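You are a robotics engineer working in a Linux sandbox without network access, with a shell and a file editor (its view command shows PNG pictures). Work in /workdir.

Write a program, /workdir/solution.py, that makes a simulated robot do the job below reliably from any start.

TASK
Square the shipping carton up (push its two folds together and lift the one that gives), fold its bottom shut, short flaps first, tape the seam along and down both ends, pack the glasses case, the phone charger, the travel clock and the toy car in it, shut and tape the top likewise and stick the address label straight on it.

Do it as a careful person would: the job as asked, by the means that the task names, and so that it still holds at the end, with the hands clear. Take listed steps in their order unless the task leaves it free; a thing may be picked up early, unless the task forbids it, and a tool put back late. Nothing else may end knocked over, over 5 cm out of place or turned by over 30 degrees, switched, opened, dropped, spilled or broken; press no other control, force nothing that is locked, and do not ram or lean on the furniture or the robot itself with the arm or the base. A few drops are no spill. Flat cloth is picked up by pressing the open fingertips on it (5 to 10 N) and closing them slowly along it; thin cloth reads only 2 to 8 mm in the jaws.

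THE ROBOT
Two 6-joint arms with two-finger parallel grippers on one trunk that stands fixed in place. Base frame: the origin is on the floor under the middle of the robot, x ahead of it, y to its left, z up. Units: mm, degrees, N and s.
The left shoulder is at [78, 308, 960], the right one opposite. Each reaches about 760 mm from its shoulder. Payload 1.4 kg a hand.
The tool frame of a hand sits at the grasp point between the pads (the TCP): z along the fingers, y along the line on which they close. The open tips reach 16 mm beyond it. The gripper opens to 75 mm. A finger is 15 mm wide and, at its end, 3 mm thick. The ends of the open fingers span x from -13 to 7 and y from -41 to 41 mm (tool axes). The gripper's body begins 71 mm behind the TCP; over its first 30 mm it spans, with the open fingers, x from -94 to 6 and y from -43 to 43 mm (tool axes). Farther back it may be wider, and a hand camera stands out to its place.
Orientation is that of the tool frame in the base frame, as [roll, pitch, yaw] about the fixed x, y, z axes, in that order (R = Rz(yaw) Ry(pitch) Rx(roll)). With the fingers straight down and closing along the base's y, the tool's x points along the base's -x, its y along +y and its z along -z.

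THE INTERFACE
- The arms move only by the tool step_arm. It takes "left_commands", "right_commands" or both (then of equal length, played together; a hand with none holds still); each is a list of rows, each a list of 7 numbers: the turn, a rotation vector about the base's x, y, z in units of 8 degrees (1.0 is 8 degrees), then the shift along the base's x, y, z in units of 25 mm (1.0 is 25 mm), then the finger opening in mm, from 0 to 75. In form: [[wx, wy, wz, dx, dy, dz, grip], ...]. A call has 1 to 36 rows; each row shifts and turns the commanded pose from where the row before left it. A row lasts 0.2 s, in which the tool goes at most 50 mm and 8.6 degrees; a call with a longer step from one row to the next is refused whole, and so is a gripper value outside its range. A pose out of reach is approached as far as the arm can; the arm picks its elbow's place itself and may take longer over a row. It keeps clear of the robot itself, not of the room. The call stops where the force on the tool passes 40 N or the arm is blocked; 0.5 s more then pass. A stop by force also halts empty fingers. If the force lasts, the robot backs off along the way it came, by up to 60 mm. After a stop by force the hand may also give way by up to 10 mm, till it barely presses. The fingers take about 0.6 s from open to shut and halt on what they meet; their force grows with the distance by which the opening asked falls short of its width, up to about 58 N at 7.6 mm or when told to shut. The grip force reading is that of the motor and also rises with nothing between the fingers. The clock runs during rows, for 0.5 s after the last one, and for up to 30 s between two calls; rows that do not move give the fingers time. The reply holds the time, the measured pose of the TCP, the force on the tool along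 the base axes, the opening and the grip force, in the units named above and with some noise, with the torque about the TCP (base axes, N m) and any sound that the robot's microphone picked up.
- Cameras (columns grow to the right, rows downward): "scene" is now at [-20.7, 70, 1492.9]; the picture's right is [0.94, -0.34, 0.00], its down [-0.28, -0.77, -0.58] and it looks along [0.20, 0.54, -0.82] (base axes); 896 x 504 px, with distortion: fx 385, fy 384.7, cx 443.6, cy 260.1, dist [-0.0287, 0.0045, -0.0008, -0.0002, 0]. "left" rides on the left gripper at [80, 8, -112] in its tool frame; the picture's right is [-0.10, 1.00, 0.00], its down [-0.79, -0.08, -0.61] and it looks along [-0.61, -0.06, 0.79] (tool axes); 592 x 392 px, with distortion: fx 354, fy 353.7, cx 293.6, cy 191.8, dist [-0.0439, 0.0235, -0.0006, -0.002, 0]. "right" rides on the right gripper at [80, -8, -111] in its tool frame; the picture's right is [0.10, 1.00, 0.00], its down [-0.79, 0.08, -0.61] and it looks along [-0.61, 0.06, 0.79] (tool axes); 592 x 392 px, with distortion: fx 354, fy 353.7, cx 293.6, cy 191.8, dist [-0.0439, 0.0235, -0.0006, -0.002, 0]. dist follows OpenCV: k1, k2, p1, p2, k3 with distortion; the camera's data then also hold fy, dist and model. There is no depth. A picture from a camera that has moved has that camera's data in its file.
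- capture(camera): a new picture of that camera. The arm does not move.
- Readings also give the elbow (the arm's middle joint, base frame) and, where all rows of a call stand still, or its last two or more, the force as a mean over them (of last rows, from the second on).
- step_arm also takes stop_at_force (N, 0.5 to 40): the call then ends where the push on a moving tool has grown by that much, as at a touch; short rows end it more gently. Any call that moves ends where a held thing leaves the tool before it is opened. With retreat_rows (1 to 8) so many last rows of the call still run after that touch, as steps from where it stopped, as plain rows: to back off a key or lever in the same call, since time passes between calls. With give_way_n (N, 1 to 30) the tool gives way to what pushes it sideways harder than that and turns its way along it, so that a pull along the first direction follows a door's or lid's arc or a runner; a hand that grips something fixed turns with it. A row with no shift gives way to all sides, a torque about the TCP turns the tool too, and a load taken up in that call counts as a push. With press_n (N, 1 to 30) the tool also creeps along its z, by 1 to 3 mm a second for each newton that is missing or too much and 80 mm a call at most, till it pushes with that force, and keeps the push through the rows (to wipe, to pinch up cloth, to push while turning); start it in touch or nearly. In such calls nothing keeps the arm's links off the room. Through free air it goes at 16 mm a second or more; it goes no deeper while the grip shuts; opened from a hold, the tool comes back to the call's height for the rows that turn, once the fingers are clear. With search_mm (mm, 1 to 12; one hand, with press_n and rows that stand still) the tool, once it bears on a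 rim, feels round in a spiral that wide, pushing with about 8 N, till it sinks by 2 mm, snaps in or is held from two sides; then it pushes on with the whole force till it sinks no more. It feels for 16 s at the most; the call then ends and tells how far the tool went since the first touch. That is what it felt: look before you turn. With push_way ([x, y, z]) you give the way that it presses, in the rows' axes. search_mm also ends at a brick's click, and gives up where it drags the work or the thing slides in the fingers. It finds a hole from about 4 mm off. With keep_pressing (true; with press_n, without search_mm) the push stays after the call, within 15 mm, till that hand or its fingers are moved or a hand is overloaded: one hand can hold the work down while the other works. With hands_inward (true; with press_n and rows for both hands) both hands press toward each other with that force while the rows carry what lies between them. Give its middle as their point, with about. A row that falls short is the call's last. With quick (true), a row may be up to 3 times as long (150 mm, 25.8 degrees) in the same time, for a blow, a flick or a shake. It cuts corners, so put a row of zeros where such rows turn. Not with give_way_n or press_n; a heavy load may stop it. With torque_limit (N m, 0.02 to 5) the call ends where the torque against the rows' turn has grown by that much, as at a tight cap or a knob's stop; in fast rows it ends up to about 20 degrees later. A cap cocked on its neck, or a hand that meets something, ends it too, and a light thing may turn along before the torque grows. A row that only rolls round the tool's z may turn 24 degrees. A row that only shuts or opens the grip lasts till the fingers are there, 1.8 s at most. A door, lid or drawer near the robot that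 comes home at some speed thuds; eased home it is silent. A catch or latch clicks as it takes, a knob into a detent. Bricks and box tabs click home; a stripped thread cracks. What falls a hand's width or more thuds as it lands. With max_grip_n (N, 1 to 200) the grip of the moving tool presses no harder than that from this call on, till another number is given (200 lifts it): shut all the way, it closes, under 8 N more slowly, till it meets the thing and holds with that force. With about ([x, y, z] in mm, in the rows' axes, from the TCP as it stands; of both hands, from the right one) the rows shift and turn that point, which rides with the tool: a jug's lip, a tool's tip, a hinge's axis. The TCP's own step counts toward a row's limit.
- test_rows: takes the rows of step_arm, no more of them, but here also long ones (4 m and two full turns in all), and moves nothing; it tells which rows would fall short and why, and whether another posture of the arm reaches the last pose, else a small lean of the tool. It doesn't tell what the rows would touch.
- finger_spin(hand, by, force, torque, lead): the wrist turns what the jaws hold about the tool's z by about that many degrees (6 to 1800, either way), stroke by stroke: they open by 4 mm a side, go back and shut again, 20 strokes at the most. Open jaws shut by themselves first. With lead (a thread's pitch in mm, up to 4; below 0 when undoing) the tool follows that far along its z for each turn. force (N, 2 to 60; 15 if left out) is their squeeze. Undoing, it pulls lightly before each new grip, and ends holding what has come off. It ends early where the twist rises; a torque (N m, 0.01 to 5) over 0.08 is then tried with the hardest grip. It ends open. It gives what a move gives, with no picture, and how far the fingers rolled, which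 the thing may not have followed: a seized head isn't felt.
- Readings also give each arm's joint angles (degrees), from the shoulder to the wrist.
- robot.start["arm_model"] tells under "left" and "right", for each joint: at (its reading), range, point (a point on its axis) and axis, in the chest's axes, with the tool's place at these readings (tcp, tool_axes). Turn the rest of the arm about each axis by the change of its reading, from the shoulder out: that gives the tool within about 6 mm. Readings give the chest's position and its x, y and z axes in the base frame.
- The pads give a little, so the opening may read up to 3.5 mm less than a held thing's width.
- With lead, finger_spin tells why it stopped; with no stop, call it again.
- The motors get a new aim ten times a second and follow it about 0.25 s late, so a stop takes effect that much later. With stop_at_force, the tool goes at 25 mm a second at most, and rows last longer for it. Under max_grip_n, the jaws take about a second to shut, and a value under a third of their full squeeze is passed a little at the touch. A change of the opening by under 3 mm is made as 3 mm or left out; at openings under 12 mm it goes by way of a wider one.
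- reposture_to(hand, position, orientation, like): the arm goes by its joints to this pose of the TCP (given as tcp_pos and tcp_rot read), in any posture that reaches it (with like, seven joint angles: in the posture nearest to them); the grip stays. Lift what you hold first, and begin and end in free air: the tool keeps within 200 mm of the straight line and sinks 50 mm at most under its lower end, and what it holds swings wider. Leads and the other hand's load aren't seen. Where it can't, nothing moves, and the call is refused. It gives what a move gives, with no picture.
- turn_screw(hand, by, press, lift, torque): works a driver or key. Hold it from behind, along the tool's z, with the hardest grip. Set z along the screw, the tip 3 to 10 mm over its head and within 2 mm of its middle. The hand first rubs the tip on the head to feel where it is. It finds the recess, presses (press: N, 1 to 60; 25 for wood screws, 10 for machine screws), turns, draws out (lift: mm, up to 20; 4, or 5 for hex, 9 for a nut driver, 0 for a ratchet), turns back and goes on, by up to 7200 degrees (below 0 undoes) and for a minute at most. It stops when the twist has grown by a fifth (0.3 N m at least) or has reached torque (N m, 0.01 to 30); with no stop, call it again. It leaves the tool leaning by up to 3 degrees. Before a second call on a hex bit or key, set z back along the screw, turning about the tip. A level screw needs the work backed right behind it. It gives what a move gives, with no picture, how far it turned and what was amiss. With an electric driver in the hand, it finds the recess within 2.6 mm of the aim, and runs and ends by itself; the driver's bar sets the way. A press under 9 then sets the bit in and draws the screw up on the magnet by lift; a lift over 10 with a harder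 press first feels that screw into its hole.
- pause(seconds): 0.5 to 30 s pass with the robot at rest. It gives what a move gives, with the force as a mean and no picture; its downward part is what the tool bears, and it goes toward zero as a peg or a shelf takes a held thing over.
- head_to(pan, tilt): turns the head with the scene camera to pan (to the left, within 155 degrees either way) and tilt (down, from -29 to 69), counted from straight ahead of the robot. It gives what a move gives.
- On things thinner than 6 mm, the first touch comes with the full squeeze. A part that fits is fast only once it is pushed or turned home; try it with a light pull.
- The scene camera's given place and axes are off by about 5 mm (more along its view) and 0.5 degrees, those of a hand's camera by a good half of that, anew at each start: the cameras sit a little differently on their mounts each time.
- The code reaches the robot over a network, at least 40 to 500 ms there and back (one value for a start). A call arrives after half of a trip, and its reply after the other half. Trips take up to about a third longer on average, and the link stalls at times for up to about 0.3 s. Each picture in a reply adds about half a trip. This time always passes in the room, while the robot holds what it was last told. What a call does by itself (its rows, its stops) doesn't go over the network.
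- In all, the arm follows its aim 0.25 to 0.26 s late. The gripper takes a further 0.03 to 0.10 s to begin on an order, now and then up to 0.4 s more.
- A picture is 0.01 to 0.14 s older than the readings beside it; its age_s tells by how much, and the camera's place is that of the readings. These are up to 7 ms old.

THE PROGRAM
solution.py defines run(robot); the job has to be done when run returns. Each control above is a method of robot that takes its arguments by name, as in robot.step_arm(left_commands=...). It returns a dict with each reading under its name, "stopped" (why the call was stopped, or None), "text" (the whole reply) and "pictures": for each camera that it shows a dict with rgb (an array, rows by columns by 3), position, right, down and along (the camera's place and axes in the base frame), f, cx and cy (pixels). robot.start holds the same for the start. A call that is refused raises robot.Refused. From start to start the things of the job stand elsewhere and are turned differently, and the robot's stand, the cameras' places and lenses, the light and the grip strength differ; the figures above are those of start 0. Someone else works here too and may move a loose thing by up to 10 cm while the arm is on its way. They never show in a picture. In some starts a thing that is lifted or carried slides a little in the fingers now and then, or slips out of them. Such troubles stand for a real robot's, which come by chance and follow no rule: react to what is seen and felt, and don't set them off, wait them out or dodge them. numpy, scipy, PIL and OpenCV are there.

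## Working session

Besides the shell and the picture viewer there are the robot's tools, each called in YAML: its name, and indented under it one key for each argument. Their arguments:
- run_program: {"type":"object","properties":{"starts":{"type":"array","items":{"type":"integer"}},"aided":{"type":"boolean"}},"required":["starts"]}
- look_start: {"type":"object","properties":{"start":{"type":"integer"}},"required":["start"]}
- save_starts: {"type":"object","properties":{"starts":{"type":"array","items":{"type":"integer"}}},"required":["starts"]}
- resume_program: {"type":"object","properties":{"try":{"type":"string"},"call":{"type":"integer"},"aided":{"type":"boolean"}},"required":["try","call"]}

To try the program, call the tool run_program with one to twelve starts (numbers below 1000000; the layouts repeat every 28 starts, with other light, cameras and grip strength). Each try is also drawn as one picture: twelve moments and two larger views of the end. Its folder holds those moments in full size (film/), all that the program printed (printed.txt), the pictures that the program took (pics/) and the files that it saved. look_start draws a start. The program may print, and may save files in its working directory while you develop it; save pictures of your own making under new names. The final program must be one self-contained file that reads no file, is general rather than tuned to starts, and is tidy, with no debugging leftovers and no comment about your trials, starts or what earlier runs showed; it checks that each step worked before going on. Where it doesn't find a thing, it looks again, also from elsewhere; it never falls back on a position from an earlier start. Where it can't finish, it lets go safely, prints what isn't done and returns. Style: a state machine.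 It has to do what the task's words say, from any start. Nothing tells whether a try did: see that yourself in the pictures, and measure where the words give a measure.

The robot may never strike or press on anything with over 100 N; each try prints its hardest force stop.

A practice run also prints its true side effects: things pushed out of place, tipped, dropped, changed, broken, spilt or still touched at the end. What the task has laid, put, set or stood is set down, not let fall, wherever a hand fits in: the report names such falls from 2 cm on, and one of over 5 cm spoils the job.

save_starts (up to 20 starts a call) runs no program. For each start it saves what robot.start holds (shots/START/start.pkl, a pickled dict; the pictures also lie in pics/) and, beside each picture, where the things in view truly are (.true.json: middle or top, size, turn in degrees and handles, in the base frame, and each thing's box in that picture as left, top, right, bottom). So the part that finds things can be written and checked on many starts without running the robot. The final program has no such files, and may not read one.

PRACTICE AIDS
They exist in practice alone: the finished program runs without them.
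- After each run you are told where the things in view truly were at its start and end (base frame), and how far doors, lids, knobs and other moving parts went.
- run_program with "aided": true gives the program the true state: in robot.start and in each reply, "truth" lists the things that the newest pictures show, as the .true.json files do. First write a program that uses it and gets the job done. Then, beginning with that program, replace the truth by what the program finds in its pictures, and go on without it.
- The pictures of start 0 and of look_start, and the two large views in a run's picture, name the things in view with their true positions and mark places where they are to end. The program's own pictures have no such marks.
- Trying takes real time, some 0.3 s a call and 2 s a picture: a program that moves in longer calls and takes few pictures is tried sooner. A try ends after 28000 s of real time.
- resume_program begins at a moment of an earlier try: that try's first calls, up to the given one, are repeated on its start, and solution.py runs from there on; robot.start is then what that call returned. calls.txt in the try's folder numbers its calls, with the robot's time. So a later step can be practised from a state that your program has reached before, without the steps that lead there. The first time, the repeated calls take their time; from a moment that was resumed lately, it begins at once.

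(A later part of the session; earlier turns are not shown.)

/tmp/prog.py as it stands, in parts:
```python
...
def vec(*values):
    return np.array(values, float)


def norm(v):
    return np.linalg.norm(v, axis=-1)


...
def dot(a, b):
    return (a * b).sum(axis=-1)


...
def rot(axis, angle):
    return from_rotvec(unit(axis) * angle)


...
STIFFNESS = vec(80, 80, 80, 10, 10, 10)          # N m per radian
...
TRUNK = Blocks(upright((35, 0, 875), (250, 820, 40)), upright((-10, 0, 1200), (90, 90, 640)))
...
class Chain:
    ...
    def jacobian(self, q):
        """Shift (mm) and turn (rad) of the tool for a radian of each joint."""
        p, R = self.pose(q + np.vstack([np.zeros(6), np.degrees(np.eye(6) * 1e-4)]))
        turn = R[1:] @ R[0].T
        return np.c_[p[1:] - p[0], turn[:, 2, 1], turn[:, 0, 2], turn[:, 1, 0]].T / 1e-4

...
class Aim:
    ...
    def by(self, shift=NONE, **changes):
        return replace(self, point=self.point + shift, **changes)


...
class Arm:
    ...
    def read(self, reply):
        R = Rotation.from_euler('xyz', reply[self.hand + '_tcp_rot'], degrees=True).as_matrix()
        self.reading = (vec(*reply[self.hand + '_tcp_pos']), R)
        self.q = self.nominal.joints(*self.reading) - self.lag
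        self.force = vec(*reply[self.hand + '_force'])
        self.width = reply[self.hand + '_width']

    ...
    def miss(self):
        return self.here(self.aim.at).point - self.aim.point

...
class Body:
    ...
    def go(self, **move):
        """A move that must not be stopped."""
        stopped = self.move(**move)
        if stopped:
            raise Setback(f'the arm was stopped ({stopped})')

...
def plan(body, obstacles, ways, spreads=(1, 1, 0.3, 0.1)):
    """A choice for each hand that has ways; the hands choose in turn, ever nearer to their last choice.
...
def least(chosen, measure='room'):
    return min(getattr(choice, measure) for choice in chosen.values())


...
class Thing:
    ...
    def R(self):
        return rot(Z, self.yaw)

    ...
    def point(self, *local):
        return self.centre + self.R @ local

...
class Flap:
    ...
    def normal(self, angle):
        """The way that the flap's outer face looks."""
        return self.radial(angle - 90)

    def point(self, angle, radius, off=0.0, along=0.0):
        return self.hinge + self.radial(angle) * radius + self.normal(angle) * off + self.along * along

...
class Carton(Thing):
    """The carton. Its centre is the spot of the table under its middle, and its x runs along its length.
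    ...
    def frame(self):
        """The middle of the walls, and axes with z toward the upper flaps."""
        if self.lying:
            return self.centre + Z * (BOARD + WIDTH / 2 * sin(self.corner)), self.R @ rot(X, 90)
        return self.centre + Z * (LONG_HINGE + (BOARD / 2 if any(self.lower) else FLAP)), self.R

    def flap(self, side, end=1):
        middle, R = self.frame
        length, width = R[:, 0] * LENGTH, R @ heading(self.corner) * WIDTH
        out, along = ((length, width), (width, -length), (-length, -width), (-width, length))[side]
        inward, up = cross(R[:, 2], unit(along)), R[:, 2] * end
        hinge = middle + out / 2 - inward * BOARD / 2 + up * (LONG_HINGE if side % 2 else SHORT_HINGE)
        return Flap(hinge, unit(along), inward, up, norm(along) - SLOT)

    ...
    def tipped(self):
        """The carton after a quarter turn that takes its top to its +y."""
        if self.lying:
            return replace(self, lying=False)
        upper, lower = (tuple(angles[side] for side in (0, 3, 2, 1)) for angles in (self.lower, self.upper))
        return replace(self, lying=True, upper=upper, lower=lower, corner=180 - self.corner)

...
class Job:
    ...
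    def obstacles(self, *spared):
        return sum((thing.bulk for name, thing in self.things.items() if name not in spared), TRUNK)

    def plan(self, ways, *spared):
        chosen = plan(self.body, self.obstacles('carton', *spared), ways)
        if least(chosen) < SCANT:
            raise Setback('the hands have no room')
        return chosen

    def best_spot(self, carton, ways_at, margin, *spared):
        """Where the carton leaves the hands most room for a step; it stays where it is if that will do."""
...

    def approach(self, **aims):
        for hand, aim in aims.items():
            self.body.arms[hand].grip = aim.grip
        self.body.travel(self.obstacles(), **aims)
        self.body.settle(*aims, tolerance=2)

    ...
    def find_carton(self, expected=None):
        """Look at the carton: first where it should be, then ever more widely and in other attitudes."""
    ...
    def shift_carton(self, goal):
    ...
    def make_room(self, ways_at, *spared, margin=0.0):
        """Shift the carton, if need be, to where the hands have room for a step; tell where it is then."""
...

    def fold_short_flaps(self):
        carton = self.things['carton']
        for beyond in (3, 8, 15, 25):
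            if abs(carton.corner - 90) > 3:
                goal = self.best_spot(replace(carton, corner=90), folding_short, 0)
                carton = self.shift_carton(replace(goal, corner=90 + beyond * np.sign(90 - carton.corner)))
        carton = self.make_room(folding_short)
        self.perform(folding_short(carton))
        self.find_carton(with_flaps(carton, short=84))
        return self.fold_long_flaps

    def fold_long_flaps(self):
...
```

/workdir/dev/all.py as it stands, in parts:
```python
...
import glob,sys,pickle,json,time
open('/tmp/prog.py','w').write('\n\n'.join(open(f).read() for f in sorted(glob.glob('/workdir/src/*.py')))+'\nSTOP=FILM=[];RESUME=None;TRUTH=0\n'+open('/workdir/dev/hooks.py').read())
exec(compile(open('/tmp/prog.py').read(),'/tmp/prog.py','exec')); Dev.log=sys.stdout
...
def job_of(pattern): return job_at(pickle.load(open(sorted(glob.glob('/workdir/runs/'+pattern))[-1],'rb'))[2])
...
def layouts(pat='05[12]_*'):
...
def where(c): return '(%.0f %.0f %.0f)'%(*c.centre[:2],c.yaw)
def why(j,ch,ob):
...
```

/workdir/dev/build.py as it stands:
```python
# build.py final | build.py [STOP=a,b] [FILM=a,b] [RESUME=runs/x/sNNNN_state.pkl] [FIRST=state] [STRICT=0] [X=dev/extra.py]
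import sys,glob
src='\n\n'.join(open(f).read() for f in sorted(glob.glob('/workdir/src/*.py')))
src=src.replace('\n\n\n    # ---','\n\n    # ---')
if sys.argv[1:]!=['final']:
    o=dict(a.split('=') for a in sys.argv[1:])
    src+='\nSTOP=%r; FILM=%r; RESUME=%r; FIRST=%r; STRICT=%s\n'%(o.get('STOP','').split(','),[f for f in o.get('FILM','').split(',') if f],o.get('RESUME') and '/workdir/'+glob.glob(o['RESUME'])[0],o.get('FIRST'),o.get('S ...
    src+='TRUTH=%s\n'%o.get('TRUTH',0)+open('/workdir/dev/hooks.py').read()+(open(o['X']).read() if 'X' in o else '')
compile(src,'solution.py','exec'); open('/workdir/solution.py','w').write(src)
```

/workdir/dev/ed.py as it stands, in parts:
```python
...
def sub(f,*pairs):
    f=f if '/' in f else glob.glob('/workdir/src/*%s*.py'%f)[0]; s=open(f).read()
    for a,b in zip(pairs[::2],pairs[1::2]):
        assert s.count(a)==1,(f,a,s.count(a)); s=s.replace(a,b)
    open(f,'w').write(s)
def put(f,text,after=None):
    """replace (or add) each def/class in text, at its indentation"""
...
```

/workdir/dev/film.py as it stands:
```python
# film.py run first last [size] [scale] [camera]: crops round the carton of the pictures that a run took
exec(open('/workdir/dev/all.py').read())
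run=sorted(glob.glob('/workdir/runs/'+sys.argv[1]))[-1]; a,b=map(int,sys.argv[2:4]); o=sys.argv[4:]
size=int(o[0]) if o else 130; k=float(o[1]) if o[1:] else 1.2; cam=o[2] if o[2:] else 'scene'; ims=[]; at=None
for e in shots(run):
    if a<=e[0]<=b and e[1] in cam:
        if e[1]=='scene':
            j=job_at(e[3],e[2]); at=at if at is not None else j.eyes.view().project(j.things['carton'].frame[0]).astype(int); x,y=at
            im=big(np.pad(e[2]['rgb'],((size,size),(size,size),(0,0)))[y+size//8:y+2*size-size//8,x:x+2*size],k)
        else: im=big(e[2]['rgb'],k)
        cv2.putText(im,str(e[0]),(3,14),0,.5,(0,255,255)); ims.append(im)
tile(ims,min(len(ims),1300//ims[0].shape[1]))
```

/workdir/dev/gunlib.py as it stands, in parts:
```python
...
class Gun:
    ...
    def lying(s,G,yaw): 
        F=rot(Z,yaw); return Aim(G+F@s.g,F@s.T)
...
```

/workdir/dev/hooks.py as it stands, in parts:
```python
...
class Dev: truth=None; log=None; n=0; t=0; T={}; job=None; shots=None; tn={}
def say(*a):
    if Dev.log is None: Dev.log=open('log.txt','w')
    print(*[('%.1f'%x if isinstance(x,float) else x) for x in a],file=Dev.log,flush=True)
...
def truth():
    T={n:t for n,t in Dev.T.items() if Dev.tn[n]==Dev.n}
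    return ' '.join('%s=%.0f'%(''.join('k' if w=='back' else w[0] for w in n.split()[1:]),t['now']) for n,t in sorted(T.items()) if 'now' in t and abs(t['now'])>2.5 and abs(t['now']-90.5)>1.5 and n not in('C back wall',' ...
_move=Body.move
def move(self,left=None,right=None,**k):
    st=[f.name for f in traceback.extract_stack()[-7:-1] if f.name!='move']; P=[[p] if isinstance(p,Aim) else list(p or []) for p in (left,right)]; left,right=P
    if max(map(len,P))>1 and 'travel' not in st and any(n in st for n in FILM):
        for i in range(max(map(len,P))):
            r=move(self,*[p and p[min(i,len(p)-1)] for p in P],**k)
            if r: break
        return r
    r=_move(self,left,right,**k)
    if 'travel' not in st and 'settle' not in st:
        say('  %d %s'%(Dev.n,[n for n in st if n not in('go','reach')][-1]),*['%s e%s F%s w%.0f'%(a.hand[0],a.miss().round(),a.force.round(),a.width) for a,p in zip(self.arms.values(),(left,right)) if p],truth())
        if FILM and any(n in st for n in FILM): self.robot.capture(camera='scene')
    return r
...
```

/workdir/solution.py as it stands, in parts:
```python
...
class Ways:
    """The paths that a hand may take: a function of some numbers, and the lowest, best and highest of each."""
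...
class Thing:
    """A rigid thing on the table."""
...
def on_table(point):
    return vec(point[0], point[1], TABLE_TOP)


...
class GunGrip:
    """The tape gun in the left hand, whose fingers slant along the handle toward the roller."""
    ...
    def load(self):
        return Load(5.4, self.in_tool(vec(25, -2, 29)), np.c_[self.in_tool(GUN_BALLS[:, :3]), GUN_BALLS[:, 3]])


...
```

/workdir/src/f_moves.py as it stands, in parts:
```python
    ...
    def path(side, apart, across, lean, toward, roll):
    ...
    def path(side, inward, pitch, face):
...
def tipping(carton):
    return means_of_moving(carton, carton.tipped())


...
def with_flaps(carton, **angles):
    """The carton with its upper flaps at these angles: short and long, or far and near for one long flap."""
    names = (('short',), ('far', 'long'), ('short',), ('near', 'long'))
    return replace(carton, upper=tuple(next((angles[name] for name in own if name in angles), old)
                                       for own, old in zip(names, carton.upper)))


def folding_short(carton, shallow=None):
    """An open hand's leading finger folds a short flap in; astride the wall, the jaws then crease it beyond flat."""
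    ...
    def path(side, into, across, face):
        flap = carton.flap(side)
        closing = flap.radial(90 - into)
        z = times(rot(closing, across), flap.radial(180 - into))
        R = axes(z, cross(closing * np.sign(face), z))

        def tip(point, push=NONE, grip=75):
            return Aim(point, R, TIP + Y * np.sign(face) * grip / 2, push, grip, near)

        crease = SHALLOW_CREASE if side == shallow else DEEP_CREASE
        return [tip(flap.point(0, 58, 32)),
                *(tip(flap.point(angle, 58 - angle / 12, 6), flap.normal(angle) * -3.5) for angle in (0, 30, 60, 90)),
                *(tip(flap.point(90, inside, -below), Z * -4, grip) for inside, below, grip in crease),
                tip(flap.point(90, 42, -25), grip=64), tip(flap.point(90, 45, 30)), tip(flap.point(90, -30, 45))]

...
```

resume_program:
  try: "053_start27"
  call: 117
  aided: true

```text
start 27: the program ran to its end; ended at 474 s after 188 calls; force stops 0; side effects: none; picture: runs/061_start27/film.png
truly, at the start (base frame, mm): shipping carton middle [448.0, 25.0, 742.0], turned -88.0 degrees; glasses case middle [306.0, -433.0, 762.0], turned 170.0 degrees; shipping carton inside top [404.0, 24.0, 818.0], turned -88.0 degrees; phone charger middle [401.0, -361.0, 758.0], turned 164.0 degrees; travel clock middle [328.0, -342.0, 772.0], turned 173.0 degrees; toy car middle [252.0, -325.0, 763.0], turned 171.0 degrees; address label middle [514.0, -417.0, 815.0], turned -96.0 degrees; lost property tray middle [316.0, -388.0, 747.0], turned 168.0 degrees; shipping carton left bottom flap middle [362.0, 58.0, 748.0], turned to 0.0 degrees (shut 90.0, open 0.0); shipping carton front bottom flap middle [359.0, 22.0, 742.0], turned to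 0.0 degrees (shut 90.0, open 0.0); shipping carton back bottom flap middle [364.0, -127.0, 751.0], turned to 0.0 degrees (shut 90.0, open 0.0); shipping carton right bottom flap middle [369.0, -162.0, 744.0], turned to -0.0 degrees (shut 90.0, open 0.0); shipping carton left wall middle [447.0, 60.0, 748.0], turned to 2.0 degrees (shut 90.0, open 0.0); shipping carton right wall middle [453.0, -160.0, 744.0], turned to 2.0 degrees (shut 90.0, open 0.0); label feeder middle [540.0, -420.0, 777.0], turned -96.0 degrees; shipping carton back wall middle [452.0, -125.0, 751.0], turned to 178.0 degrees (shut 90.0, open 0.0)
truly, at the end (base frame, mm): shipping carton middle [498.0, 1.0, 866.0], turned -85.0 degrees; glasses case middle [306.0, -433.0, 762.0], turned 170.0 degrees; phone charger middle [401.0, -361.0, 758.0], turned 164.0 degrees; travel clock middle [328.0, -342.0, 772.0], turned 173.0 degrees; toy car middle [252.0, -325.0, 763.0], turned 171.0 degrees; address label middle [514.0, -417.0, 815.0], turned -96.0 degrees
truly, parts that move: shipping carton left bottom flap turns from 90 (shut) to 0 (open) degrees: 0 at the start, -1.3 to 19.9 on the way, 7.7 at the end; shipping carton front bottom flap turns from 90 (shut) to 0 (open) degrees: 0 at the start, -3.3 to 0 on the way, -1.2 at the end; shipping carton back bottom flap turns from 90 (shut) to 0 (open) degrees: 0 at the start, -9 to 7.2 on the way, -1.3 at the end; shipping carton right bottom flap turns from 90 (shut) to 0 (open) degrees: -0 at the start, -1.4 to 52 on the way, 26.1 at the end; shipping carton left wall turns from 90 (shut) to 0 (open) degrees: 2 at the start, 2 to 105.4 on the way, 84.5 at the end; shipping carton right wall turns from 90 (shut) to 0 (open) degrees: 2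 at the start, 2 to 105.9 on the way, 84.5 at the end; shipping carton back wall turns from 90 (shut) to 0 (open) degrees: 178 at the start, 74.1 to 178 on the way, 95.5 at the end; shipping carton back top flap turns from 90 (shut) to 0 (open) degrees: 0.1 at the start, 0.1 to 1.5 on the way, 1.4 at the end
```

```bash
cd /workdir && dev/L 27 | cut -c1-150
```

```text
== tip_over 117 t 0 cpu 0.3
  plan r 11/1 [-29  26   0 -13  12]
  120 perform r e[-0. -1.  1.] F[-1.  0.  2.] w56 rw=85 C=[505.  13. 742.],-88.0,0
  122 perform r e[ 0. -0.  3.] F[-1.  0. -0.] w3 kbf=-9 rw=84 C=[502.  15. 744.],-88.0,2
  124 perform r e[ 0. -0.  3.] F[-1. -0.  2.] w3 kbf=-9 rw=84 C=[501.  15. 744.],-88.0,2
  126 perform r e[1. 0. 4.] F[ 0. -0. -3.] w3 kbf=-5 rw=84 C=[492.  15. 752.],-88.0,6
  128 perform r e[-0. -1. -5.] F[-0. -1. -1.] w3 rw=84 C=[463.  13. 798.],-89.0,27
  130 perform r e[ -0.  -2. -11.] F[-3. -2. -2.] w3 rw=83 C=[449.  11. 831.],-89.0,45
  132 perform r e[ 8. -1.  2.] F[-3. -0. -3.] w3 rw=84 C=[463.  13. 846.],-89.0,57
  134 perform r e[23. -2. 34.] F[-2. -1.  5.] w3 kbf=4 rw=85 C=[480.  10. 858.],-89.0,72
  136 perform r e[27. -1. 40.] F[5. 1. 8.] w3 kbf=7 ftf=11 rw=86 C=[483.   9. 860.],-88.0,74
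  138 perform r e[19.  2. 45.] F[ 4. -0.  8.] w40 ftf=10 rw=84 C=[469.  11. 853.],-87.0,69
  140 perform r e[4. 0. 5.] F[-4. -2.  1.] w40 ftf=4 rw=84 C=[463.  11. 850.],-87.0,63
  seen 143 (492 4 -88.9) S c90 [0 0 0 0] -> (463 23 -91.2) S c93 [0 0 0 0] 0.33 err [-160.   -5.    1.] -0.2 
  seen 143 (492 4 -88.9) S c90 [0 0 0 0] -> (617 15 -90.9) S c84 [0 0 0 0] 0.85 err [-7. -2.  1.] 0.1 
  seen 143 (492 4 -88.9) L c85 [0 0 0 0] -> (407 102 -104.7) L c6 [0 0 0 0] 0.37 err [-121.  150. -124.] -13.7 
== fold_short_flaps 143 t 245.0 cpu 18.6
  plan l 25/22 [  1 -47   0   1   1] r 25/21 [-5 50  0 -1  0]
  148 perform l e[-0.  1. -2.] F[ 6. -2.  1.] w56 r e[-1. -2.  4.] F[4. 1. 2.] w56 rw=84 C=[547.  25. 866.],-91.0,90
  150 perform l e[-1. -2. -2.] F[ 3. -2.  1.] w3 r e[-2.  0.  4.] F[ 1.  1. -0.] w3 rw=85 C=[546.  23. 867.],-91.0,90
  152 perform l e[-1. -2. -2.] F[ 3. -1.  0.] w3 r e[-2.  0.  4.] F[1. 2. 0.] w3  C=[546.  23. 867.],-91.0,90
  154 perform l e[-2. -1. -1.] F[-2.  0. -2.] w3 r e[-3. -0.  6.] F[-3. -0. -2.] w3 rw=85 C=[545.  22. 877.],-92.0,90
  156 perform l e[-1. -2. -5.] F[ 3. -2.  0.] w3 r e[-2.  1. -1.] F[3. 2. 0.] w3  C=[537.  14. 873.],-92.0,91
  158 perform l e[-3. -2. -4.] F[ 4. -2.  1.] w3 r e[-2.  0.  1.] F[ 4.  2. -0.] w3 rw=89 C=[529.   4. 874.],-91.0,91
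  160 perform l e[-1. -2. -4.] F[ 2. -1. -1.] w3 r e[-3.  1.  1.] F[ 4.  2. -0.] w3  C=[523.  -6. 874.],-92.0,91
  162 perform l e[-1. -3. -4.] F[ 3. -2.  0.] w3 r e[-3.  0.  1.] F[4. 1. 0.] w3 rw=94 C=[516. -16. 875.],-92.0,91
  164 perform l e[ 0. -2. -1.] F[ 3. -2.  0.] w3 r e[-1.  1.  4.] F[-1.  1.  2.] w3 rw=94 C=[519. -15. 867.],-92.0,90
  166 perform l e[ 1. -1. -0.] F[ 2. -1.  1.] w40 r e[-1.  0.  4.] F[ 0.  0. -0.] w40 rw=93 C=[519. -13. 866.],-91.0,90
  168 perform l e[-1.  0.  0.] F[-3.  2. -1.] w40 r e[-1. -1.  6.] F[-2. -1. -1.] w40 rw=93 C=[519. -13. 866.],-91.0,90
  seen 171 (588 -13 -91.1) S c93 [0 0 0 0] -> (591 -12 -91.0) S c94 [0 0 0 0] 0.84 err [-5. -2.  1.] -0.0 
  plan l 25/22 [  6 -45   0  -1   1] r 25/22 [ 3 45  0  0  1]
  174 perform l e[-1.  0. -1.] F[ 4. -2.  0.] w56 r e[-1. -0. -3.] F[4. 1. 0.] w56 rw=93 C=[519. -13. 866.],-91.0,90
  176 perform l e[-1. -1. -1.] F[ 3. -2.  0.] w3 r e[-1.  1. -3.] F[ 1.  1. -0.] w3 rw=94 C=[520. -14. 866.],-91.0,90
  178 perform l e[-1. -1. -1.] F[ 2. -1.  1.] w3 r e[-1.  1. -3.] F[ 2.  1. -0.] w3 rw=94 C=[520. -14. 866.],-91.0,90
  180 perform l e[-2. -1. -0.] F[ 0. -0. -1.] w3 r e[-2.  1. -4.] F[-1. -1. -2.] w3 rw=94 C=[518. -14. 876.],-91.0,90
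  182 perform l e[-1. -2.  0.] F[ 1. -1.  0.] w3 r e[-3.  1. -2.] F[-0. -0. -0.] w3  C=[519. -11. 877.],-91.0,90
  184 perform l e[-0. -1. -2.] F[ 4. -2.  1.] w3 r e[-2.  2. -5.] F[-4. -2. -2.] w3 rw=89 C=[519.  -6. 875.],-92.0,90
  186 perform l e[-2. -2. -2.] F[ 4. -2.  1.] w3 r e[-1.  2. -5.] F[-4. -3. -2.] w3 rw=85 C=[519.  -3. 875.],-91.0,90
  188 perform l e[-1. -1. -3.] F[ 3. -1.  0.] w3 r e[-1.  2. -5.] F[-3. -2. -1.] w3 rw=83 C=[520.   0. 875.],-91.0,90
  190 perform l e[ 0. -2. -0.] F[ 4. -2.  2.] w3 r e[ 1.  0. -2.] F[1. 0. 0.] w3 rw=82 C=[522.   0. 867.],-91.0,90
  192 perform l e[ 0. -1. -1.] F[ 2. -1.  0.] w40 r e[ 1. -1. -6.] F[-1. -1. -1.] w40  C=[521.   0. 866.],-91.0,90
  194 perform l e[-0. -0.  1.] F[-4.  1. -1.] w40 r e[ 2. -1.  0.] F[-5. -2. -3.] w40  C=[521.   0. 866.],-91.0,90
  seen 197 (591 -12 -91.0) S c82 [0 0 0 0] -> (592 -12 -90.3) S c82 [0 0 0 0] 0.84 err [-5. -2.  1.] 0.7 
  plan l 25/22 [  4 -49   0   0   0] r 25/22 [-3 46  0  0  0]
  203 perform l e[-1.  0.  5.] F[-2.  2. -1.] w56 r e[-2.  1. -3.] F[2. 0. 0.] w56 rw=82 C=[521.   0. 866.],-91.0,90
  205 perform l e[-1. -1.  5.] F[-0. -1. -0.] w3 r e[-1.  1. -3.] F[-0.  0. -0.] w3 rw=83 C=[521.  -1. 867.],-91.0,90
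  207 perform l e[-1. -1.  5.] F[-0. -1. -1.] w3 r e[-1.  1. -3.] F[ 0.  0. -1.] w3 rw=84 C=[521.  -1. 867.],-91.0,90
  209 perform l e[-1. -0.  1.] F[-1. -1. -1.] w3 r e[-3.  1. -4.] F[-3. -1. -3.] w3 rw=84 C=[519.  -2. 874.],-91.0,90
  211 perform l e[-2. -2.  1.] F[-0.  1. -1.] w3 r e[-2.  2. -7.] F[ 2.  2. -0.] w3 rw=88 C=[518.  -9. 873.],-91.0,91
  213 perform l e[-3. -3.  0.] F[-5.  0. -2.] w3 r e[-3.  1. -8.] F[4. 2. 1.] w3 rw=94 C=[517. -16. 872.],-91.0,91
  215 perform l e[-3. -4. -0.] F[-4.  3. -3.] w3 r e[-3.  1. -8.] F[ 1.  1. -0.] w3 rw=100 C=[518. -23. 872.],-91.0,91
  217 perform l e[-2. -3.  0.] F[-4.  2. -2.] w3 r e[-3.  1. -9.] F[ 1.  2. -1.] w3 rw=105 C=[519. -30. 872.],-91.0,91
  219 perform l e[ 1. -3.  5.] F[ 2. -1.  4.] w3 r e[-1.  1. -3.] F[2. 2. 3.] w3 rw=106 C=[524. -30. 866.],-91.0,90
  221 perform l e[ 1. -3.  5.] F[-0. -0. -0.] w40 r e[-2.  0. -7.] F[ 1.  0. -0.] w40 rw=95 C=[523. -21. 866.],-88.0,90
  223 perform l e[-1. -1.  3.] F[-3.  0. -2.] w40 r e[-1.  1.  0.] F[-3. -1. -1.] w40 rw=95 C=[523. -21. 866.],-88.0,90
  seen 226 (592 -12 -90.3) S c105 [0 0 0 0] -> (594 -12 -88.1) S c96 [0 0 0 0] 0.84 err [-5. -1.  1.] -0.1 
  plan l 25/22 [  1 -47   0   1   1] r 25/21 [-4 51  0  0  0]
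  229 perform l e[-2.  0. -3.] F[ 4. -2.  1.] w56 r e[-2. -0. -5.] F[0. 0. 1.] w56 rw=95 C=[523. -21. 866.],-88.0,90
  231 perform l e[-2. -1. -3.] F[ 1. -1. -0.] w3 r e[-2.  1. -6.] F[-1.  1.  1.] w3 rw=95 C=[523. -20. 867.],-88.0,90
  233 perform l e[-2. -1. -3.] F[ 2. -2. -0.] w3 r e[-2.  1. -6.] F[-0. -0.  1.] w3 rw=95 C=[523. -20. 867.],-88.0,90
  235 perform l e[-3. -1. -2.] F[-5.  2. -2.] w3 r e[-3.  2. -9.] F[-1. -1. -2.] w3 rw=95 C=[522. -19. 876.],-87.0,90
  237 perform l e[-1. -2. -5.] F[ 3. -3.  1.] w3 r e[-4.  2. -7.] F[-0. -1. -0.] w3 rw=88 C=[521. -11. 875.],-88.0,91
  239 perform l e[-2. -2. -5.] F[ 3. -1. -0.] w3 r e[-3.  2. -7.] F[-4. -2. -1.] w3 rw=81 C=[521.  -2. 876.],-88.0,91
  241 perform l e[-2. -1. -5.] F[ 3. -1. -0.] w3 r e[-3.  3. -7.] F[-4. -3. -1.] w3 rw=73 C=[523.   8. 876.],-88.0,91
  243 perform l e[-2. -1. -6.] F[-0. -2. -1.] w3 r e[-3.  3. -8.] F[-4. -1. -2.] w3 rw=66 C=[526.  17. 875.],-88.0,91
  245 perform l e[-1. -2. -2.] F[ 3. -1.  1.] w3 r e[-3.  3. -4.] F[1. 1. 0.] w3 rw=66 C=[526.  17. 869.],-88.0,91
  247 perform l e[-2.  0. -5.] F[ 0. -0.  0.] w40 r e[-3.  1. -7.] F[-2. -1. -0.] w40 rw=66 C=[526.  17. 866.],-88.0,90
  249 perform l e[ 0. -0. -1.] F[-4.  1. -2.] w40 r e[-0.  2. -3.] F[-3. -1. -2.] w40 rw=66 C=[526.  17. 866.],-88.0,90
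  seen 252 (594 -12 -88.1) S c65 [0 0 0 0] -> (592 -13 -86.9) S c65 [0 0 0 0] 0.88 err [-6. -3.  1.] 1.1 
  plan l 25/22 [ -2 -43   0   1   0] r 25/21 [-5 50  0 -1  0]
  256 perform l e[-2.  1. -3.] F[ 4. -1.  1.] w56 r e[-0. -1.  6.] F[2. 2. 0.] w56 rw=66 C=[526.  17. 866.],-88.0,90
  258 perform l e[-2.  1. -3.] F[ 1. -0.  0.] w3 r e[-0. -0.  5.] F[ 2.  0. -0.] w3 rw=67 C=[526.  15. 867.],-89.0,90
  260 perform l e[-2.  1. -3.] F[ 2. -1.  0.] w3 r e[-0. -0.  5.] F[ 1.  1. -0.] w3 rw=67 C=[526.  15. 867.],-89.0,90
  262 perform l e[-3.  0. -2.] F[-3.  0. -3.] w3 r e[-2.  0.  8.] F[-2.  0. -1.] w3 rw=67 C=[525.  14. 878.],-89.0,90
  264 perform l e[-2.  2. -8.] F[ 4. -2.  0.] w3 r e[-2.  2.  3.] F[4. 3. 1.] w3 rw=68 C=[520.  15. 874.],-87.0,91
  266 perform l e[-2.  2. -6.] F[ 5. -2.  1.] w3 r e[-1.  2.  2.] F[4. 2. 0.] w3 rw=68 C=[515.  17. 874.],-85.0,91
  268 perform l e[-4.  2. -7.] F[ 5. -2.  1.] w3 r e[-2.  1.  2.] F[-0.  2. -0.] w3 rw=68 C=[509.  15. 874.],-83.0,91
  270 perform l e[-1.  2. -7.] F[ 3. -1. -0.] w3 r e[-3.  1.  1.] F[3. 2. 1.] w3 rw=68 C=[506.  15. 873.],-82.0,91
  272 perform l e[-2.  2. -3.] F[ 0.  0. -0.] w3 r e[-0.  2.  6.] F[4. 2. 2.] w3 rw=68 C=[508.  16. 867.],-81.0,90
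  274 perform l e[-2.  2. -3.] F[1. 0. 0.] w40 r e[-1.  1.  5.] F[ 0.  0. -0.] w40 rw=68 C=[508.  15. 866.],-81.0,90
  276 perform l e[-1.  1. -2.] F[-4.  3. -2.] w40 r e[-1.  2.  8.] F[-5. -2. -3.] w40 rw=68 C=[508.  15. 866.],-81.0,90
  seen 279 (577 -4 -79.0) S c65 [0 0 0 0] -> (577 -3 -80.2) S c67 [0 0 0 0] 0.86 err [-6. -1.  1.] 0.8 
  plan l 20/17 [14 29 -1] r 21/19 [ 15 -27   0]
  284 perform l e[ -6. -10.  -3.] F[2. 1. 0.] w75 r e[6. 9. 7.] F[-2. -3. -1.] w75 lbf=5 rbf=5 rw=71 C=[508.   7. 867.],-79.0,90
  286 perform l e[-4.  6.  1.] F[1. 4. 3.] w75 r e[13. -9. 11.] F[ 0. -4.  3.] w75 lbf=12 rbf=13 rw=72 C=[512.  -1. 866.],-74.0,90
  288 perform l e[ 5. 17. 12.] F[2. 6. 6.] w75 r e[ 12. -16.  23.] F[-2. -6.  6.] w75 kbf=-6 fbf=-3 lbf=20 rbf=29 C=[516.  -7. 866.],-74.0,90
  290 perform l e[15. 25. 15.] F[-0.  4.  6.] w75 r e[ 21. -25.  23.] F[-2. -6.  7.] w75 kbf=-8 lbf=19 rbf=52 C=[523. -25. 866.],-73.0,90
  292 perform l e[ 3. 27. -7.] F[-2.  5.  6.] w60 r e[ 32. -29.  41.] F[ 2. -6. 11.] w60 kbf=-4 lbf=14 rbf=52 C=[524. -27. 866.],-73.0,90
  294 perform l e[ 5. 26. -3.] F[-0.  5.  6.] w40 r e[ 38. -30.  42.] F[ 1. -5. 13.] w40 ftf=-3 lbf=14 rbf=27 C=[526. -18. 866.],-73.0,90
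  296 perform l e[ 2. 23. -7.] F[-1.  5.  4.] w30 r e[ 38. -24.  44.] F[ 0. -5. 10.] w30 lbf=14 rbf=27 C=[524. -15. 866.],-73.0,90
  298 perform l e[ -3.  32. -14.] F[-3.  5. -2.] w63 r e[ 32. -40.  28.] F[-0. -7.  1.] w64 lbf=13 rbf=27 C=[520. -18. 870.],-72.0,90
  300 perform l e[ -8.  34. -23.] F[-3.  6. -2.] w75 r e[ 22. -42.  -1.] F[-3. -7. -1.] w73 lbf=9 rbf=30 rw=82 C=[511. -14. 909.],-74.0,91
  302 perform l e[-1. -1. -2.] F[-4.  0. -1.] w75 r e[ 1.  1. -3.] F[4. 1. 2.] w73 lbf=8 rbf=26 rw=84 C=[498.   1. 866.],-85.0,90
  seen 305 (577 -3 -80.2) S c67 [84  0 84  0] -> (568 1 -84.9) S c86 [27  0 20  0] 0.86 err [-7. -1.  1.] 0.1 
== fold_long_flaps 305 t 473.8 cpu 61.7
== stop end 305 473.8
```

```bash
cd /workdir && python3 dev/film.py '061*' 283 303 110 1.45
```

```text
(no output)
```

View /tmp/m.png

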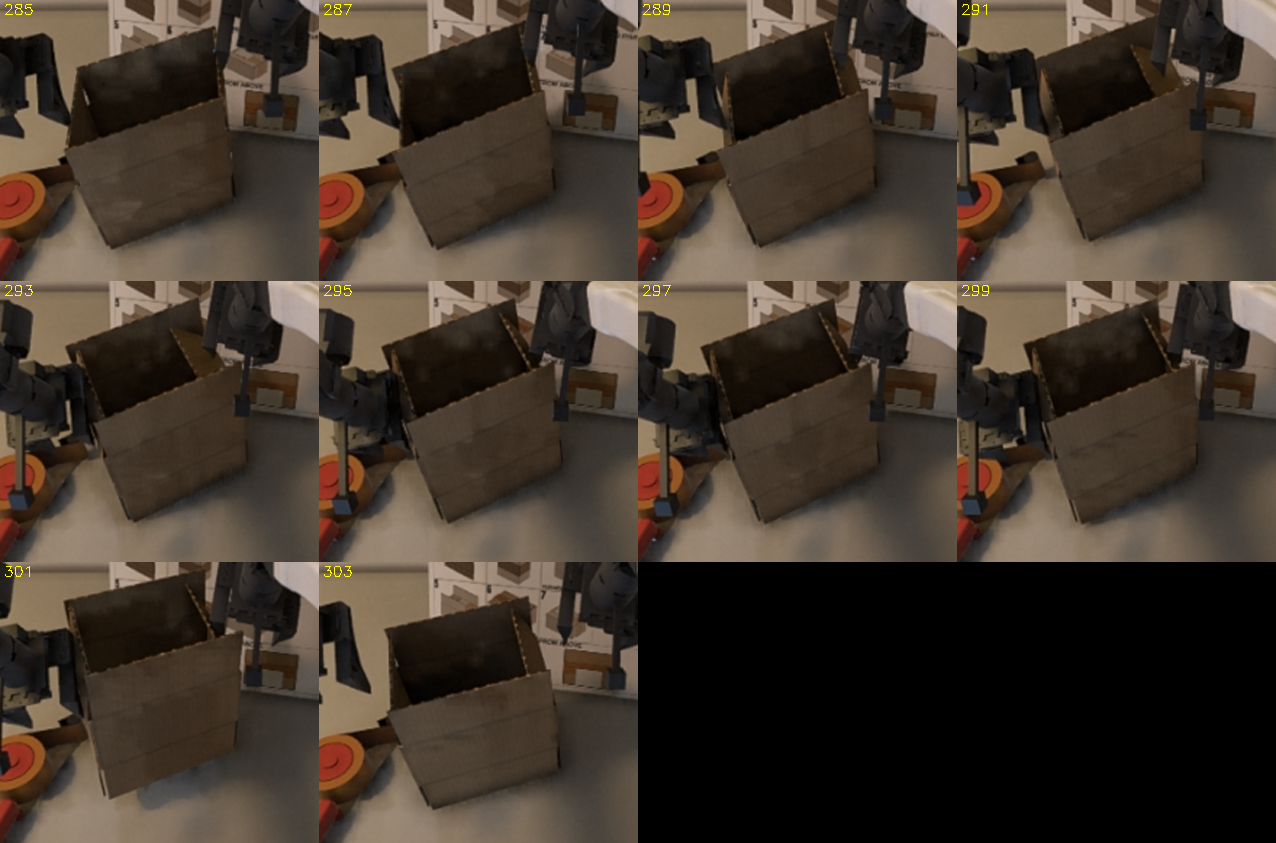

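```bash
cd /workdir && cat > /tmp/e.py <<'EOF'
import sys; sys.path.insert(0,'/workdir/dev')
from ed import *
put('things','''
    def on_way(self, goal, share, lift):
        """The carton in the hands, part of the way to a goal; to one a quarter turn on, it rolls over an edge."""
        middle = self.frame[0] + (goal.frame[0] - self.frame[0]) * share
        turn = rot(Z, (goal.yaw - self.yaw) * share)
        held = replace(self, corner=self.corner + (goal.corner - self.corner) * share)
        if goal.lying != self.lying:
            first, last = self.frame[0] - self.centre, goal.frame[0] - goal.centre
            edge, last_edge = self.centre + self.R[:, 1] * last[2], goal.centre - goal.R[:, 1] * first[2]
            turn = turn @ rot(self.R[:, 0], -90 * share)
            middle = edge + (last_edge - edge) * min(1, 2 * share) + turn @ (self.frame[0] - edge)
        held.frame = (middle + Z * lift, turn @ self.frame[1])
        return held
''')
put('arms','''
    def lack(self):
        """By how much the push falls short, to judge by how far the tool has stayed behind."""
        way = self.aim.push / max(norm(self.aim.push), 1e-9)
        levers = self.chain.jacobian(self.q).T @ self.aim.by(push=way).wrench
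        return -1000 * dot(self.miss(), way) / max(dot(levers, levers / STIFFNESS), 1e-9)
''','miss')
put('arms','''
    def insist(self, **paths):
        """Lead hands against something that yields; each pushes the harder, the more it stays behind."""
        more = dict.fromkeys(paths, 0.0)
        for aims in zip(*paths.values()):
            self.go(step=7, turn=4, **{hand: aim.by(push=aim.push * (1 + more[hand] / max(norm(aim.push), 3)))
                                       for hand, aim in zip(paths, aims)})
            more = {hand: np.clip(more[hand] + 0.8 * self.arms[hand].lack(), -3, 8) for hand in paths}
''','reach')
put('job','''
    def begin(self, ways):
        """Plan a step and bring the hands to its beginning; tell the rest of their paths."""
        paths = {hand: choice.aims for hand, choice in self.plan(ways).items()}
        self.approach(**{hand: path[0] for hand, path in paths.items()})
        return {hand: path[1:] for hand, path in paths.items()}

    def perform(self, ways):
        self.body.go(step=8, turn=4, **self.begin(ways))
''','approach')
put('job','''
    def fold_short_flaps(self):
        carton = self.things['carton']
        if abs(carton.corner - 90) > 3:
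            self.shift_carton(self.best_spot(replace(carton, corner=90), folding_short, 0))
            return self.fold_short_flaps
        carton = self.make_room(folding_short)
        self.body.insist(**self.begin(folding_short(carton)))
        self.find_carton(with_flaps(carton, short=84))
        return self.fold_long_flaps
''')
sub('moves',"58 - angle / 12, 6), flap.normal(angle) * -3.5) for angle in (0, 30, 60, 90)),","61 - angle / 9, 4), flap.normal(angle) * -min(2 + angle / 6, 5))\n                  for angle in range(0, 91, 15)),","flap.point(0, 58, 32)","flap.point(0, 61, 28)")
sub('/workdir/dev/hooks.py',"'%s e%s F%s w%.0f'%(a.hand[0],a.miss().round(),a.force.round(),a.width)","'%s %d,%d,%d p%.0f w%.0f'%(a.hand[0],*a.miss().round(),norm(a.aim.push),a.width)",
"(' C=%s,%s,%s'%(vec(*T['C']['centre']),","(' C=%d,%d,%d/%d/%d'%(*T['C']['centre'],","say('  %d %s'%(Dev.n,[n for n in st if n not in('go','reach')][-1])","say('%d %s'%(Dev.n,[n for n in st if n not in('go','reach')][-1][:4])")
EOF
python3 /tmp/e.py; python3 dev/build.py && python3 dev/mock.py 27,2,8;  cat > /tmp/a.py <<'EOF'
exec(open('/workdir/dev/all.py').read())
j=job_of('053_start27/s011*tip*');c=j.things['carton']; ob=j.obstacles('carton')
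for w in tipping(c): print('  ',why(j,plan(j.body,ob,w),ob))
ob=TRUNK; shut=(90,)*4
C=lambda x,y,yaw:Carton('carton',vec(x,y,740),yaw,False,90,shut)
for x in (420,450,480,510):
    print(x,*['%d,%d:%3.0f/%3.0f'%(y,yaw,least(plan(j.body,ob,tipping(C(x,y,yaw)))),least(plan(j.body,ob,tipping(C(x,y,yaw).tipped())))) for y,yaw in ((-90,-90),(-90,-100),(0,-90),(0,-80),(90,-90),(90,-80),(160,-75))])
EOF
python3 /tmp/a.py
```

```text
27 |su >(501 -56 -87) 25 17 |to 16 |fsf 22 |flf sim 137 cpu 4
2 |su 17 |to 25 |fsf >(440 190 -78) 25 22 |flf sim 146 cpu 17
8 |su 17 |to 21 |fsf 22 |flf sim 128 cpu 1
   l[ 21 -47   0 -14  12] 17:lo2@11 17:near6@10
   r[-18  52   0 -14  12] 13:lo3@0 16:near7@10
420 -90,-90: 21/ 10 -90,-100: 24/ 12 0,-90: 25/  6 0,-80: 12/ 10 90,-90: 22/ 10 90,-80: 25/ 10 160,-75: 16/ 19
450 -90,-90: 14/ 21 -90,-100: 18/ 23 0,-90: 25/ 18 0,-80: -2/ 22 90,-90: 15/ 22 90,-80: 19/ 23 160,-75:  2/ 24
480 -90,-90:  2/ 21 -90,-100:  3/ 24 0,-90: 25/ 21 0,-80:-23/ 23 90,-90:  3/ 21 90,-80:  4/ 23 160,-75:-13/ 24
510 -90,-90:-13/ 15 -90,-100:-13/ 22 0,-90: 16/ 18 0,-80:-24/ 22 90,-90:-11/ 17 90,-80:-13/ 22 160,-75:-22/ 22
```

```bash
cd /workdir && python3 dev/build.py RESUME='runs/053_start27/s0117*' FILM=insist
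```

```text
(no output)
```

resume_program:
  try: "053_start27"
  call: 117
  aided: true

```text
start 27: the program ran to its end; ended at 285 s after 45 calls; force stops 0; side effects: none; picture: runs/062_start27/film.png
truly, at the start (base frame, mm): shipping carton middle [448.0, 25.0, 742.0], turned -88.0 degrees; glasses case middle [306.0, -433.0, 762.0], turned 170.0 degrees; shipping carton inside top [404.0, 24.0, 818.0], turned -88.0 degrees; phone charger middle [401.0, -361.0, 758.0], turned 164.0 degrees; travel clock middle [328.0, -342.0, 772.0], turned 173.0 degrees; toy car middle [252.0, -325.0, 763.0], turned 171.0 degrees; address label middle [514.0, -417.0, 815.0], turned -96.0 degrees; lost property tray middle [316.0, -388.0, 747.0], turned 168.0 degrees; shipping carton left bottom flap middle [362.0, 58.0, 748.0], turned to 0.0 degrees (shut 90.0, open 0.0); shipping carton front bottom flap middle [359.0, 22.0, 742.0], turned to 0.0 degrees (shut 90.0, open 0.0); shipping carton back bottom flap middle [364.0, -127.0, 751.0], turned to 0.0 degrees (shut 90.0, open 0.0); shipping carton right bottom flap middle [369.0, -162.0, 744.0], turned to -0.0 degrees (shut 90.0, open 0.0); shipping carton left wall middle [447.0, 60.0, 748.0], turned to 2.0 degrees (shut 90.0, open 0.0); shipping carton right wall middle [453.0, -160.0, 744.0], turned to 2.0 degrees (shut 90.0, open 0.0); label feeder middle [540.0, -420.0, 777.0], turned -96.0 degrees; shipping carton back wall middle [452.0, -125.0, 751.0], turned to 178.0 degrees (shut 90.0, open 0.0)
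truly, at the end (base frame, mm): shipping carton middle [411.0, 17.0, 866.0], turned -89.0 degrees; glasses case middle [306.0, -433.0, 762.0], turned 170.0 degrees; shipping carton inside top [487.0, 18.0, 911.0], turned -89.0 degrees; phone charger middle [401.0, -361.0, 758.0], turned 164.0 degrees; travel clock middle [328.0, -342.0, 772.0], turned 173.0 degrees; toy car middle [252.0, -325.0, 763.0], turned 171.0 degrees; address label middle [514.0, -417.0, 815.0], turned -96.0 degrees
truly, parts that move: shipping carton left bottom flap turns from 90 (shut) to 0 (open) degrees: 0 at the start, -1.3 to 153.5 on the way, 84.4 at the end; shipping carton front bottom flap turns from 90 (shut) to 0 (open) degrees: 0 at the start, -0.5 to 0 on the way, -0.5 at the end; shipping carton back bottom flap turns from 90 (shut) to 0 (open) degrees: 0 at the start, -1.2 to 0.4 on the way, -0.5 at the end; shipping carton right bottom flap turns from 90 (shut) to 0 (open) degrees: -0 at the start, -0 to 151.8 on the way, 83.5 at the end; shipping carton left wall turns from 90 (shut) to 0 (open) degrees: 2 at the start, 2 to 89.8 on the way, 87.4 at the end; shipping carton right wall turns from 90 (shut) to 0 (open) degrees: 2 at the start, 2 to 89.8 on the way, 87.4 at the end; shipping carton back wall turns from 90 (shut) to 0 (open) degrees: 178 at the start, 90.2 to 178 on the way, 92.6 at the end; shipping carton back top flap turns from 90 (shut) to 0 (open) degrees: 0.1 at the start, -0.1 to 0.9 on the way, 0 at the end
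```

```bash
cd /workdir && dev/L 27
```

```text
== tip_over 117 t 0 cpu 0.3
  plan l 17/6 [ 21 -47   0 -14  12]
122 perf l 2,-2,2 p0 w40 rw=80 C=411,26,866/-89/90
  seen 124 (492 4 -88.9) S c90 [0 0 0 0] -> (481 13 -88.9) S c81 [0 0 0 0] 0.84 err [-6. -2.  1.] 0.1 
== fold_short_flaps 124 t 222.5 cpu 1.1
  plan l 25/24 [ -2 -20   0   0  -1] r 25/24 [-3 25  0 -2  0]
128 perf l 0,0,1 p0 w40 r -1,2,4 p0 w40  C=410,15,866/-89/90
  seen 130 (481 13 -88.9) S c90 [0 0 0 0] -> (482 17 -90.4) S c92 [0 0 0 0] 0.79 err [-5. -0.  1.] -1.4 
== fold_short_flaps 130 t 248.6 cpu 7.6
  plan l 22/21 [14 24  0] r 22/21 [ 14 -21   0]
135 insi l 0,-6,6 p2 w75 r -4,4,0 p2 w75 lbf=3 rbf=3 rw=89 C=410,18,866/-89/90
137 insi l 1,-1,7 p4 w75 r -2,2,1 p4 w75 lbf=14 rbf=13 rw=87 C=412,22,866/-89/90
139 insi l 0,-2,8 p4 w75 r -1,0,3 p4 w75 lbf=27 rbf=25 C=412,22,866/-89/90
141 insi l -2,-7,5 p5 w75 r -1,4,2 p4 w75 lbf=46 rbf=43 C=412,22,866/-89/90
143 insi l -2,-7,5 p4 w75 r 1,4,3 p4 w75 lbf=59 rbf=56 C=412,22,866/-89/90
145 insi l -2,-7,6 p4 w75 r 1,5,3 p4 w75 lbf=70 rbf=70 rw=87 C=412,22,866/-89/90
147 insi l -2,-5,1 p5 w75 r 1,4,-1 p5 w75 lbf=88 rbf=88 rw=87 C=411,22,866/-89/90
149 insi l -3,-4,1 p4 w60 r -1,2,0 p4 w61 lbf=119 rbf=122 rw=87 C=410,22,866/-89/90
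151 insi l -3,-3,-1 p5 w40 r -3,4,1 p4 w40 lbf=142 rbf=140 rw=87 C=410,21,866/-89/90
153 insi l -4,1,-5 p4 w30 r -3,0,-3 p4 w30 lbf=154 rbf=152 rw=87 C=410,21,866/-89/90
155 insi l 0,-6,8 p0 w64 r -1,4,3 p0 w64 lbf=115 rbf=118 rw=87 C=410,19,866/-89/90
157 insi l 0,-3,4 p0 w75 r -2,0,-1 p0 w74 lbf=84 rbf=84 rw=87 C=411,17,866/-89/90
159 insi l 2,-1,4 p0 w75 r -1,-1,-2 p0 w74 lbf=84 rbf=84 rw=87 C=411,17,866/-89/90
  seen 162 (482 17 -90.4) S c92 [84  0 84  0] -> (483 14 -90.3) S c89 [87  0 84  0] 0.85 err [-5. -1.  1.] -1.3 
== fold_long_flaps 162 t 284.8 cpu 8.8
== stop end 162 284.8
```

```bash
cd /workdir; cat > /tmp/a.py <<'EOF'
exec(open('/workdir/dev/all.py').read())
n,j=next(layouts())
for s in range(28):
    T={}
    for f in glob.glob('/workdir/shots/%d/pics/*.true.json'%s):
        d=json.load(open(f)); 
        for t in (d if isinstance(d,list) else d.get('things',d)): T[t['name']]=t
    g=T.get('red tape gun')
    if not g: print(s,'no gun'); continue
    gun=Thing('gun',on_table(g['centre']),g['yaw']); out=[]
    for sl in (0,30,40,50):
        ch=plan(j.body,TRUNK,{'left':Ways(lambda z:[GunGrip(sl).lying(gun).by(Z*(z+h),grip=50) for h in (0,60)],(0,0,0))},(1,)); out.append(why(j,ch,TRUNK)[5:].split(' ')[0] or '25')
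    P=lambda n:'(%d %d %d)'%(*T[n]['centre'][:2],T[n]['yaw']) if n in T else '-'
    print(s,where(gun),*out,'| C',P('shipping carton'),'T',P('lost property tray'),'L',P('address label'))
EOF
python3 /tmp/a.py; cat dev/gunlib.py; tail -40 runs/047*/solution.py
```

```text
0 no gun
1 no gun
2 no gun
3 no gun
4 no gun
5 no gun
6 no gun
7 no gun
8 no gun
9 no gun
10 no gun
11 no gun
12 no gun
13 no gun
14 no gun
15 no gun
16 (342 538 4) 25 25 25 25 | C (359 252 -77) T (489 -177 -80) L -
17 no gun
18 no gun
19 no gun
20 no gun
21 no gun
22 no gun
23 no gun
24 (357 476 6) 25 16:ob27@1 12:ob27@1 14:ob27@1 | C - T (484 -150 -79) L (679 -130 -95)
25 no gun
26 no gun
27 no gun
from ylib import *
class Gun:
    """gun frame u,v,w; roller at (143,-52)"""
    def __init__(s,t,sg=1,GU=-70):
        a=np.radians(t); s.T=axes(vec(np.sin(a),0,-np.cos(a)),-sg*X)   # tool axes in gun frame
        s.g=vec(GU,-17,0); s.roller=s.T.T@(vec(143,-52,0)-s.g); s.cog=s.T.T@(vec(25,-2,0)-s.g)
    def lying(s,G,yaw): 
        F=rot(Z,yaw); return Aim(G+F@s.g,F@s.T)
    def at(s,P,beta,tr,n=Z,push=NONE):
        b=np.radians(beta); u=-(n*np.cos(b)+tr*np.sin(b)); v=-(tr*np.cos(b)-n*np.sin(b))
        return Aim(np.array(P,float),np.c_[u,v,np.cross(u,v)]@s.T,s.roller,np.array(push,float))
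    def take(s,b,G,yaw,h='left'):
        A=s.lying(G,yaw); back=-A.R[:,2]
        b.reach(**{h:[A.by(back*60+Z*90,grip=60),A.by(back*50)]}); b.reach(**{h:A})
        b.move(**{h:A.by(grip=0)},rest=3,tag='grip'); b.arms[h].load=(5.4,s.cog)
        b.move(**{h:A.by(Z*80)},step=10,tag='lift')
def tape(b,*cams):
    for c in cams:
        b.cap(c)
        for t in b.seen.values():
            if 'tape' in t['name']: b.say('    ',c,{k:v for k,v in t.items() if k not in('box','size','handles') or 'gun' not in t['name']})
def swing(h,qa,A,n=10):
    qb=ik(h,A.tcp,A.R); return [Aim(*fk(h,qa+(qb-qa)*s)[4:]) for s in np.linspace(1/n,1,n)]+[A]
import sys; sys.path.insert(0,'/workdir/dev')
from gunlib import *
g=Gun(20,-1); C=vec(467,35,919); tr=rot(Z,109.5)@X
P=lambda s,dz,be=45,f=NONE:g.at(C+tr*s+Z*dz,be,tr,push=f)
def run(robot):
    b=D(robot,'045_start27')
    def st(A,tag,pic=None,**k):
        b.move(left=A,step=6,turn=3,tag=tag,**k); pic and b.cap(pic); T=b.seen; b.say('     gun',*[T.get('red tape gun',{}).get(k) for k in('centre','foot_top_z')])
    for be in (50,42,35,28,20): st(P(124+max(0,45-be)*.4,-45,be,f=-tr*7),'tilt %d'%be,'scene' if be in (35,20) else None)
    for a in ((140,-50,45),(140,-30,45),(140,-10,45),(140,5,45),(140,20,45)): st(P(*a),'up %d %d %d'%a)
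    b.cap()
```

```bash
cd /workdir && cat > /tmp/a.py <<'EOF'
exec(open('/workdir/dev/all.py').read())
for s,j in layouts():
    gun=j.things['gun']; out=[]; ob=j.obstacles('gun','carton')
    for sl in (0,30,40,50):
        ch=plan(j.body,ob,{'left':Ways(lambda z:[GunGrip(sl).lying(gun).by(Z*(z+h),grip=50) for h in (0,60)],(0,0,0))},(1,)); out.append(why(j,ch,ob)[5:].split(' ')[0] or '25')
    print(s,where(gun),*out,'|',*[n[0]+where(j.things[n]) for n in ('carton','tray','label','leaflet')])
EOF
python3 /tmp/a.py
```

```text
1 (692 105 -34) -112:lo2@1 2:lo2@1 25 25 | c(487 -146 -124) t(267 -412 -124) l(446 -502 -124) l(704 -297 -123)
2 (521 487 -9) 25 25 25 25 | c(526 128 -58) t(573 -264 -76) l(767 -206 -73) l(789 138 -79)
3 (458 379 -4) 25 25 25 25 | c(436 60 -112) t(432 -280 -89) l(600 -232 -75) l(725 -14 -80)
4 (309 493 41) 25 4:ob27@1 -2:ob27@1 1:ob27@1 | c(419 193 -49) t(589 -116 -52) l(754 -11 -55) l(628 282 -64)
5 (520 306 -14) 25 25 25 25 | c(436 8 -104) t(280 -361 90) l(496 -348 -104) l(668 -55 -104)
6 (590 306 3) 9:lo2@1 25 25 25 | c(504 -43 -101) t(503 -380 -115) l(718 -343 -68) l(771 45 -96)
7 (510 490 -14) 25 25 25 25 | c(526 156 -80) t(553 -170 100) l(732 -202 -65) l(781 129 -78)
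8 (425 459 28) 25 25 25 25 | c(482 130 -76) t(537 -275 27) l(702 -152 -78) l(715 263 -78)
9 (405 430 1) 25 25 25 25 | c(465 155 -87) t(419 -186 -86) l(604 -231 -71) l(640 254 -89)
10 (485 282 -5) 25 25 25 25 | c(489 -0 -96) t(392 -323 -83) l(580 -325 -82) l(695 73 -97)
11 (523 467 -1) 25 25 25 25 | c(523 93 -95) t(555 -276 -65) l(741 -232 -79) l(762 89 -91)
12 (563 254 -7) 25 25 25 25 | c(428 -10 -117) t(386 -367 -96) l(554 -431 -96) l(756 -144 -115)
13 (522 316 -11) 25 25 25 25 | c(383 33 -125) t(255 -410 85) l(490 -402 -94) l(574 -67 -107)
27 (549 262 -29) 25 25 25 25 | c(447 -52 -89) t(316 -388 168) l(514 -417 -96) l(702 -105 -114)
```

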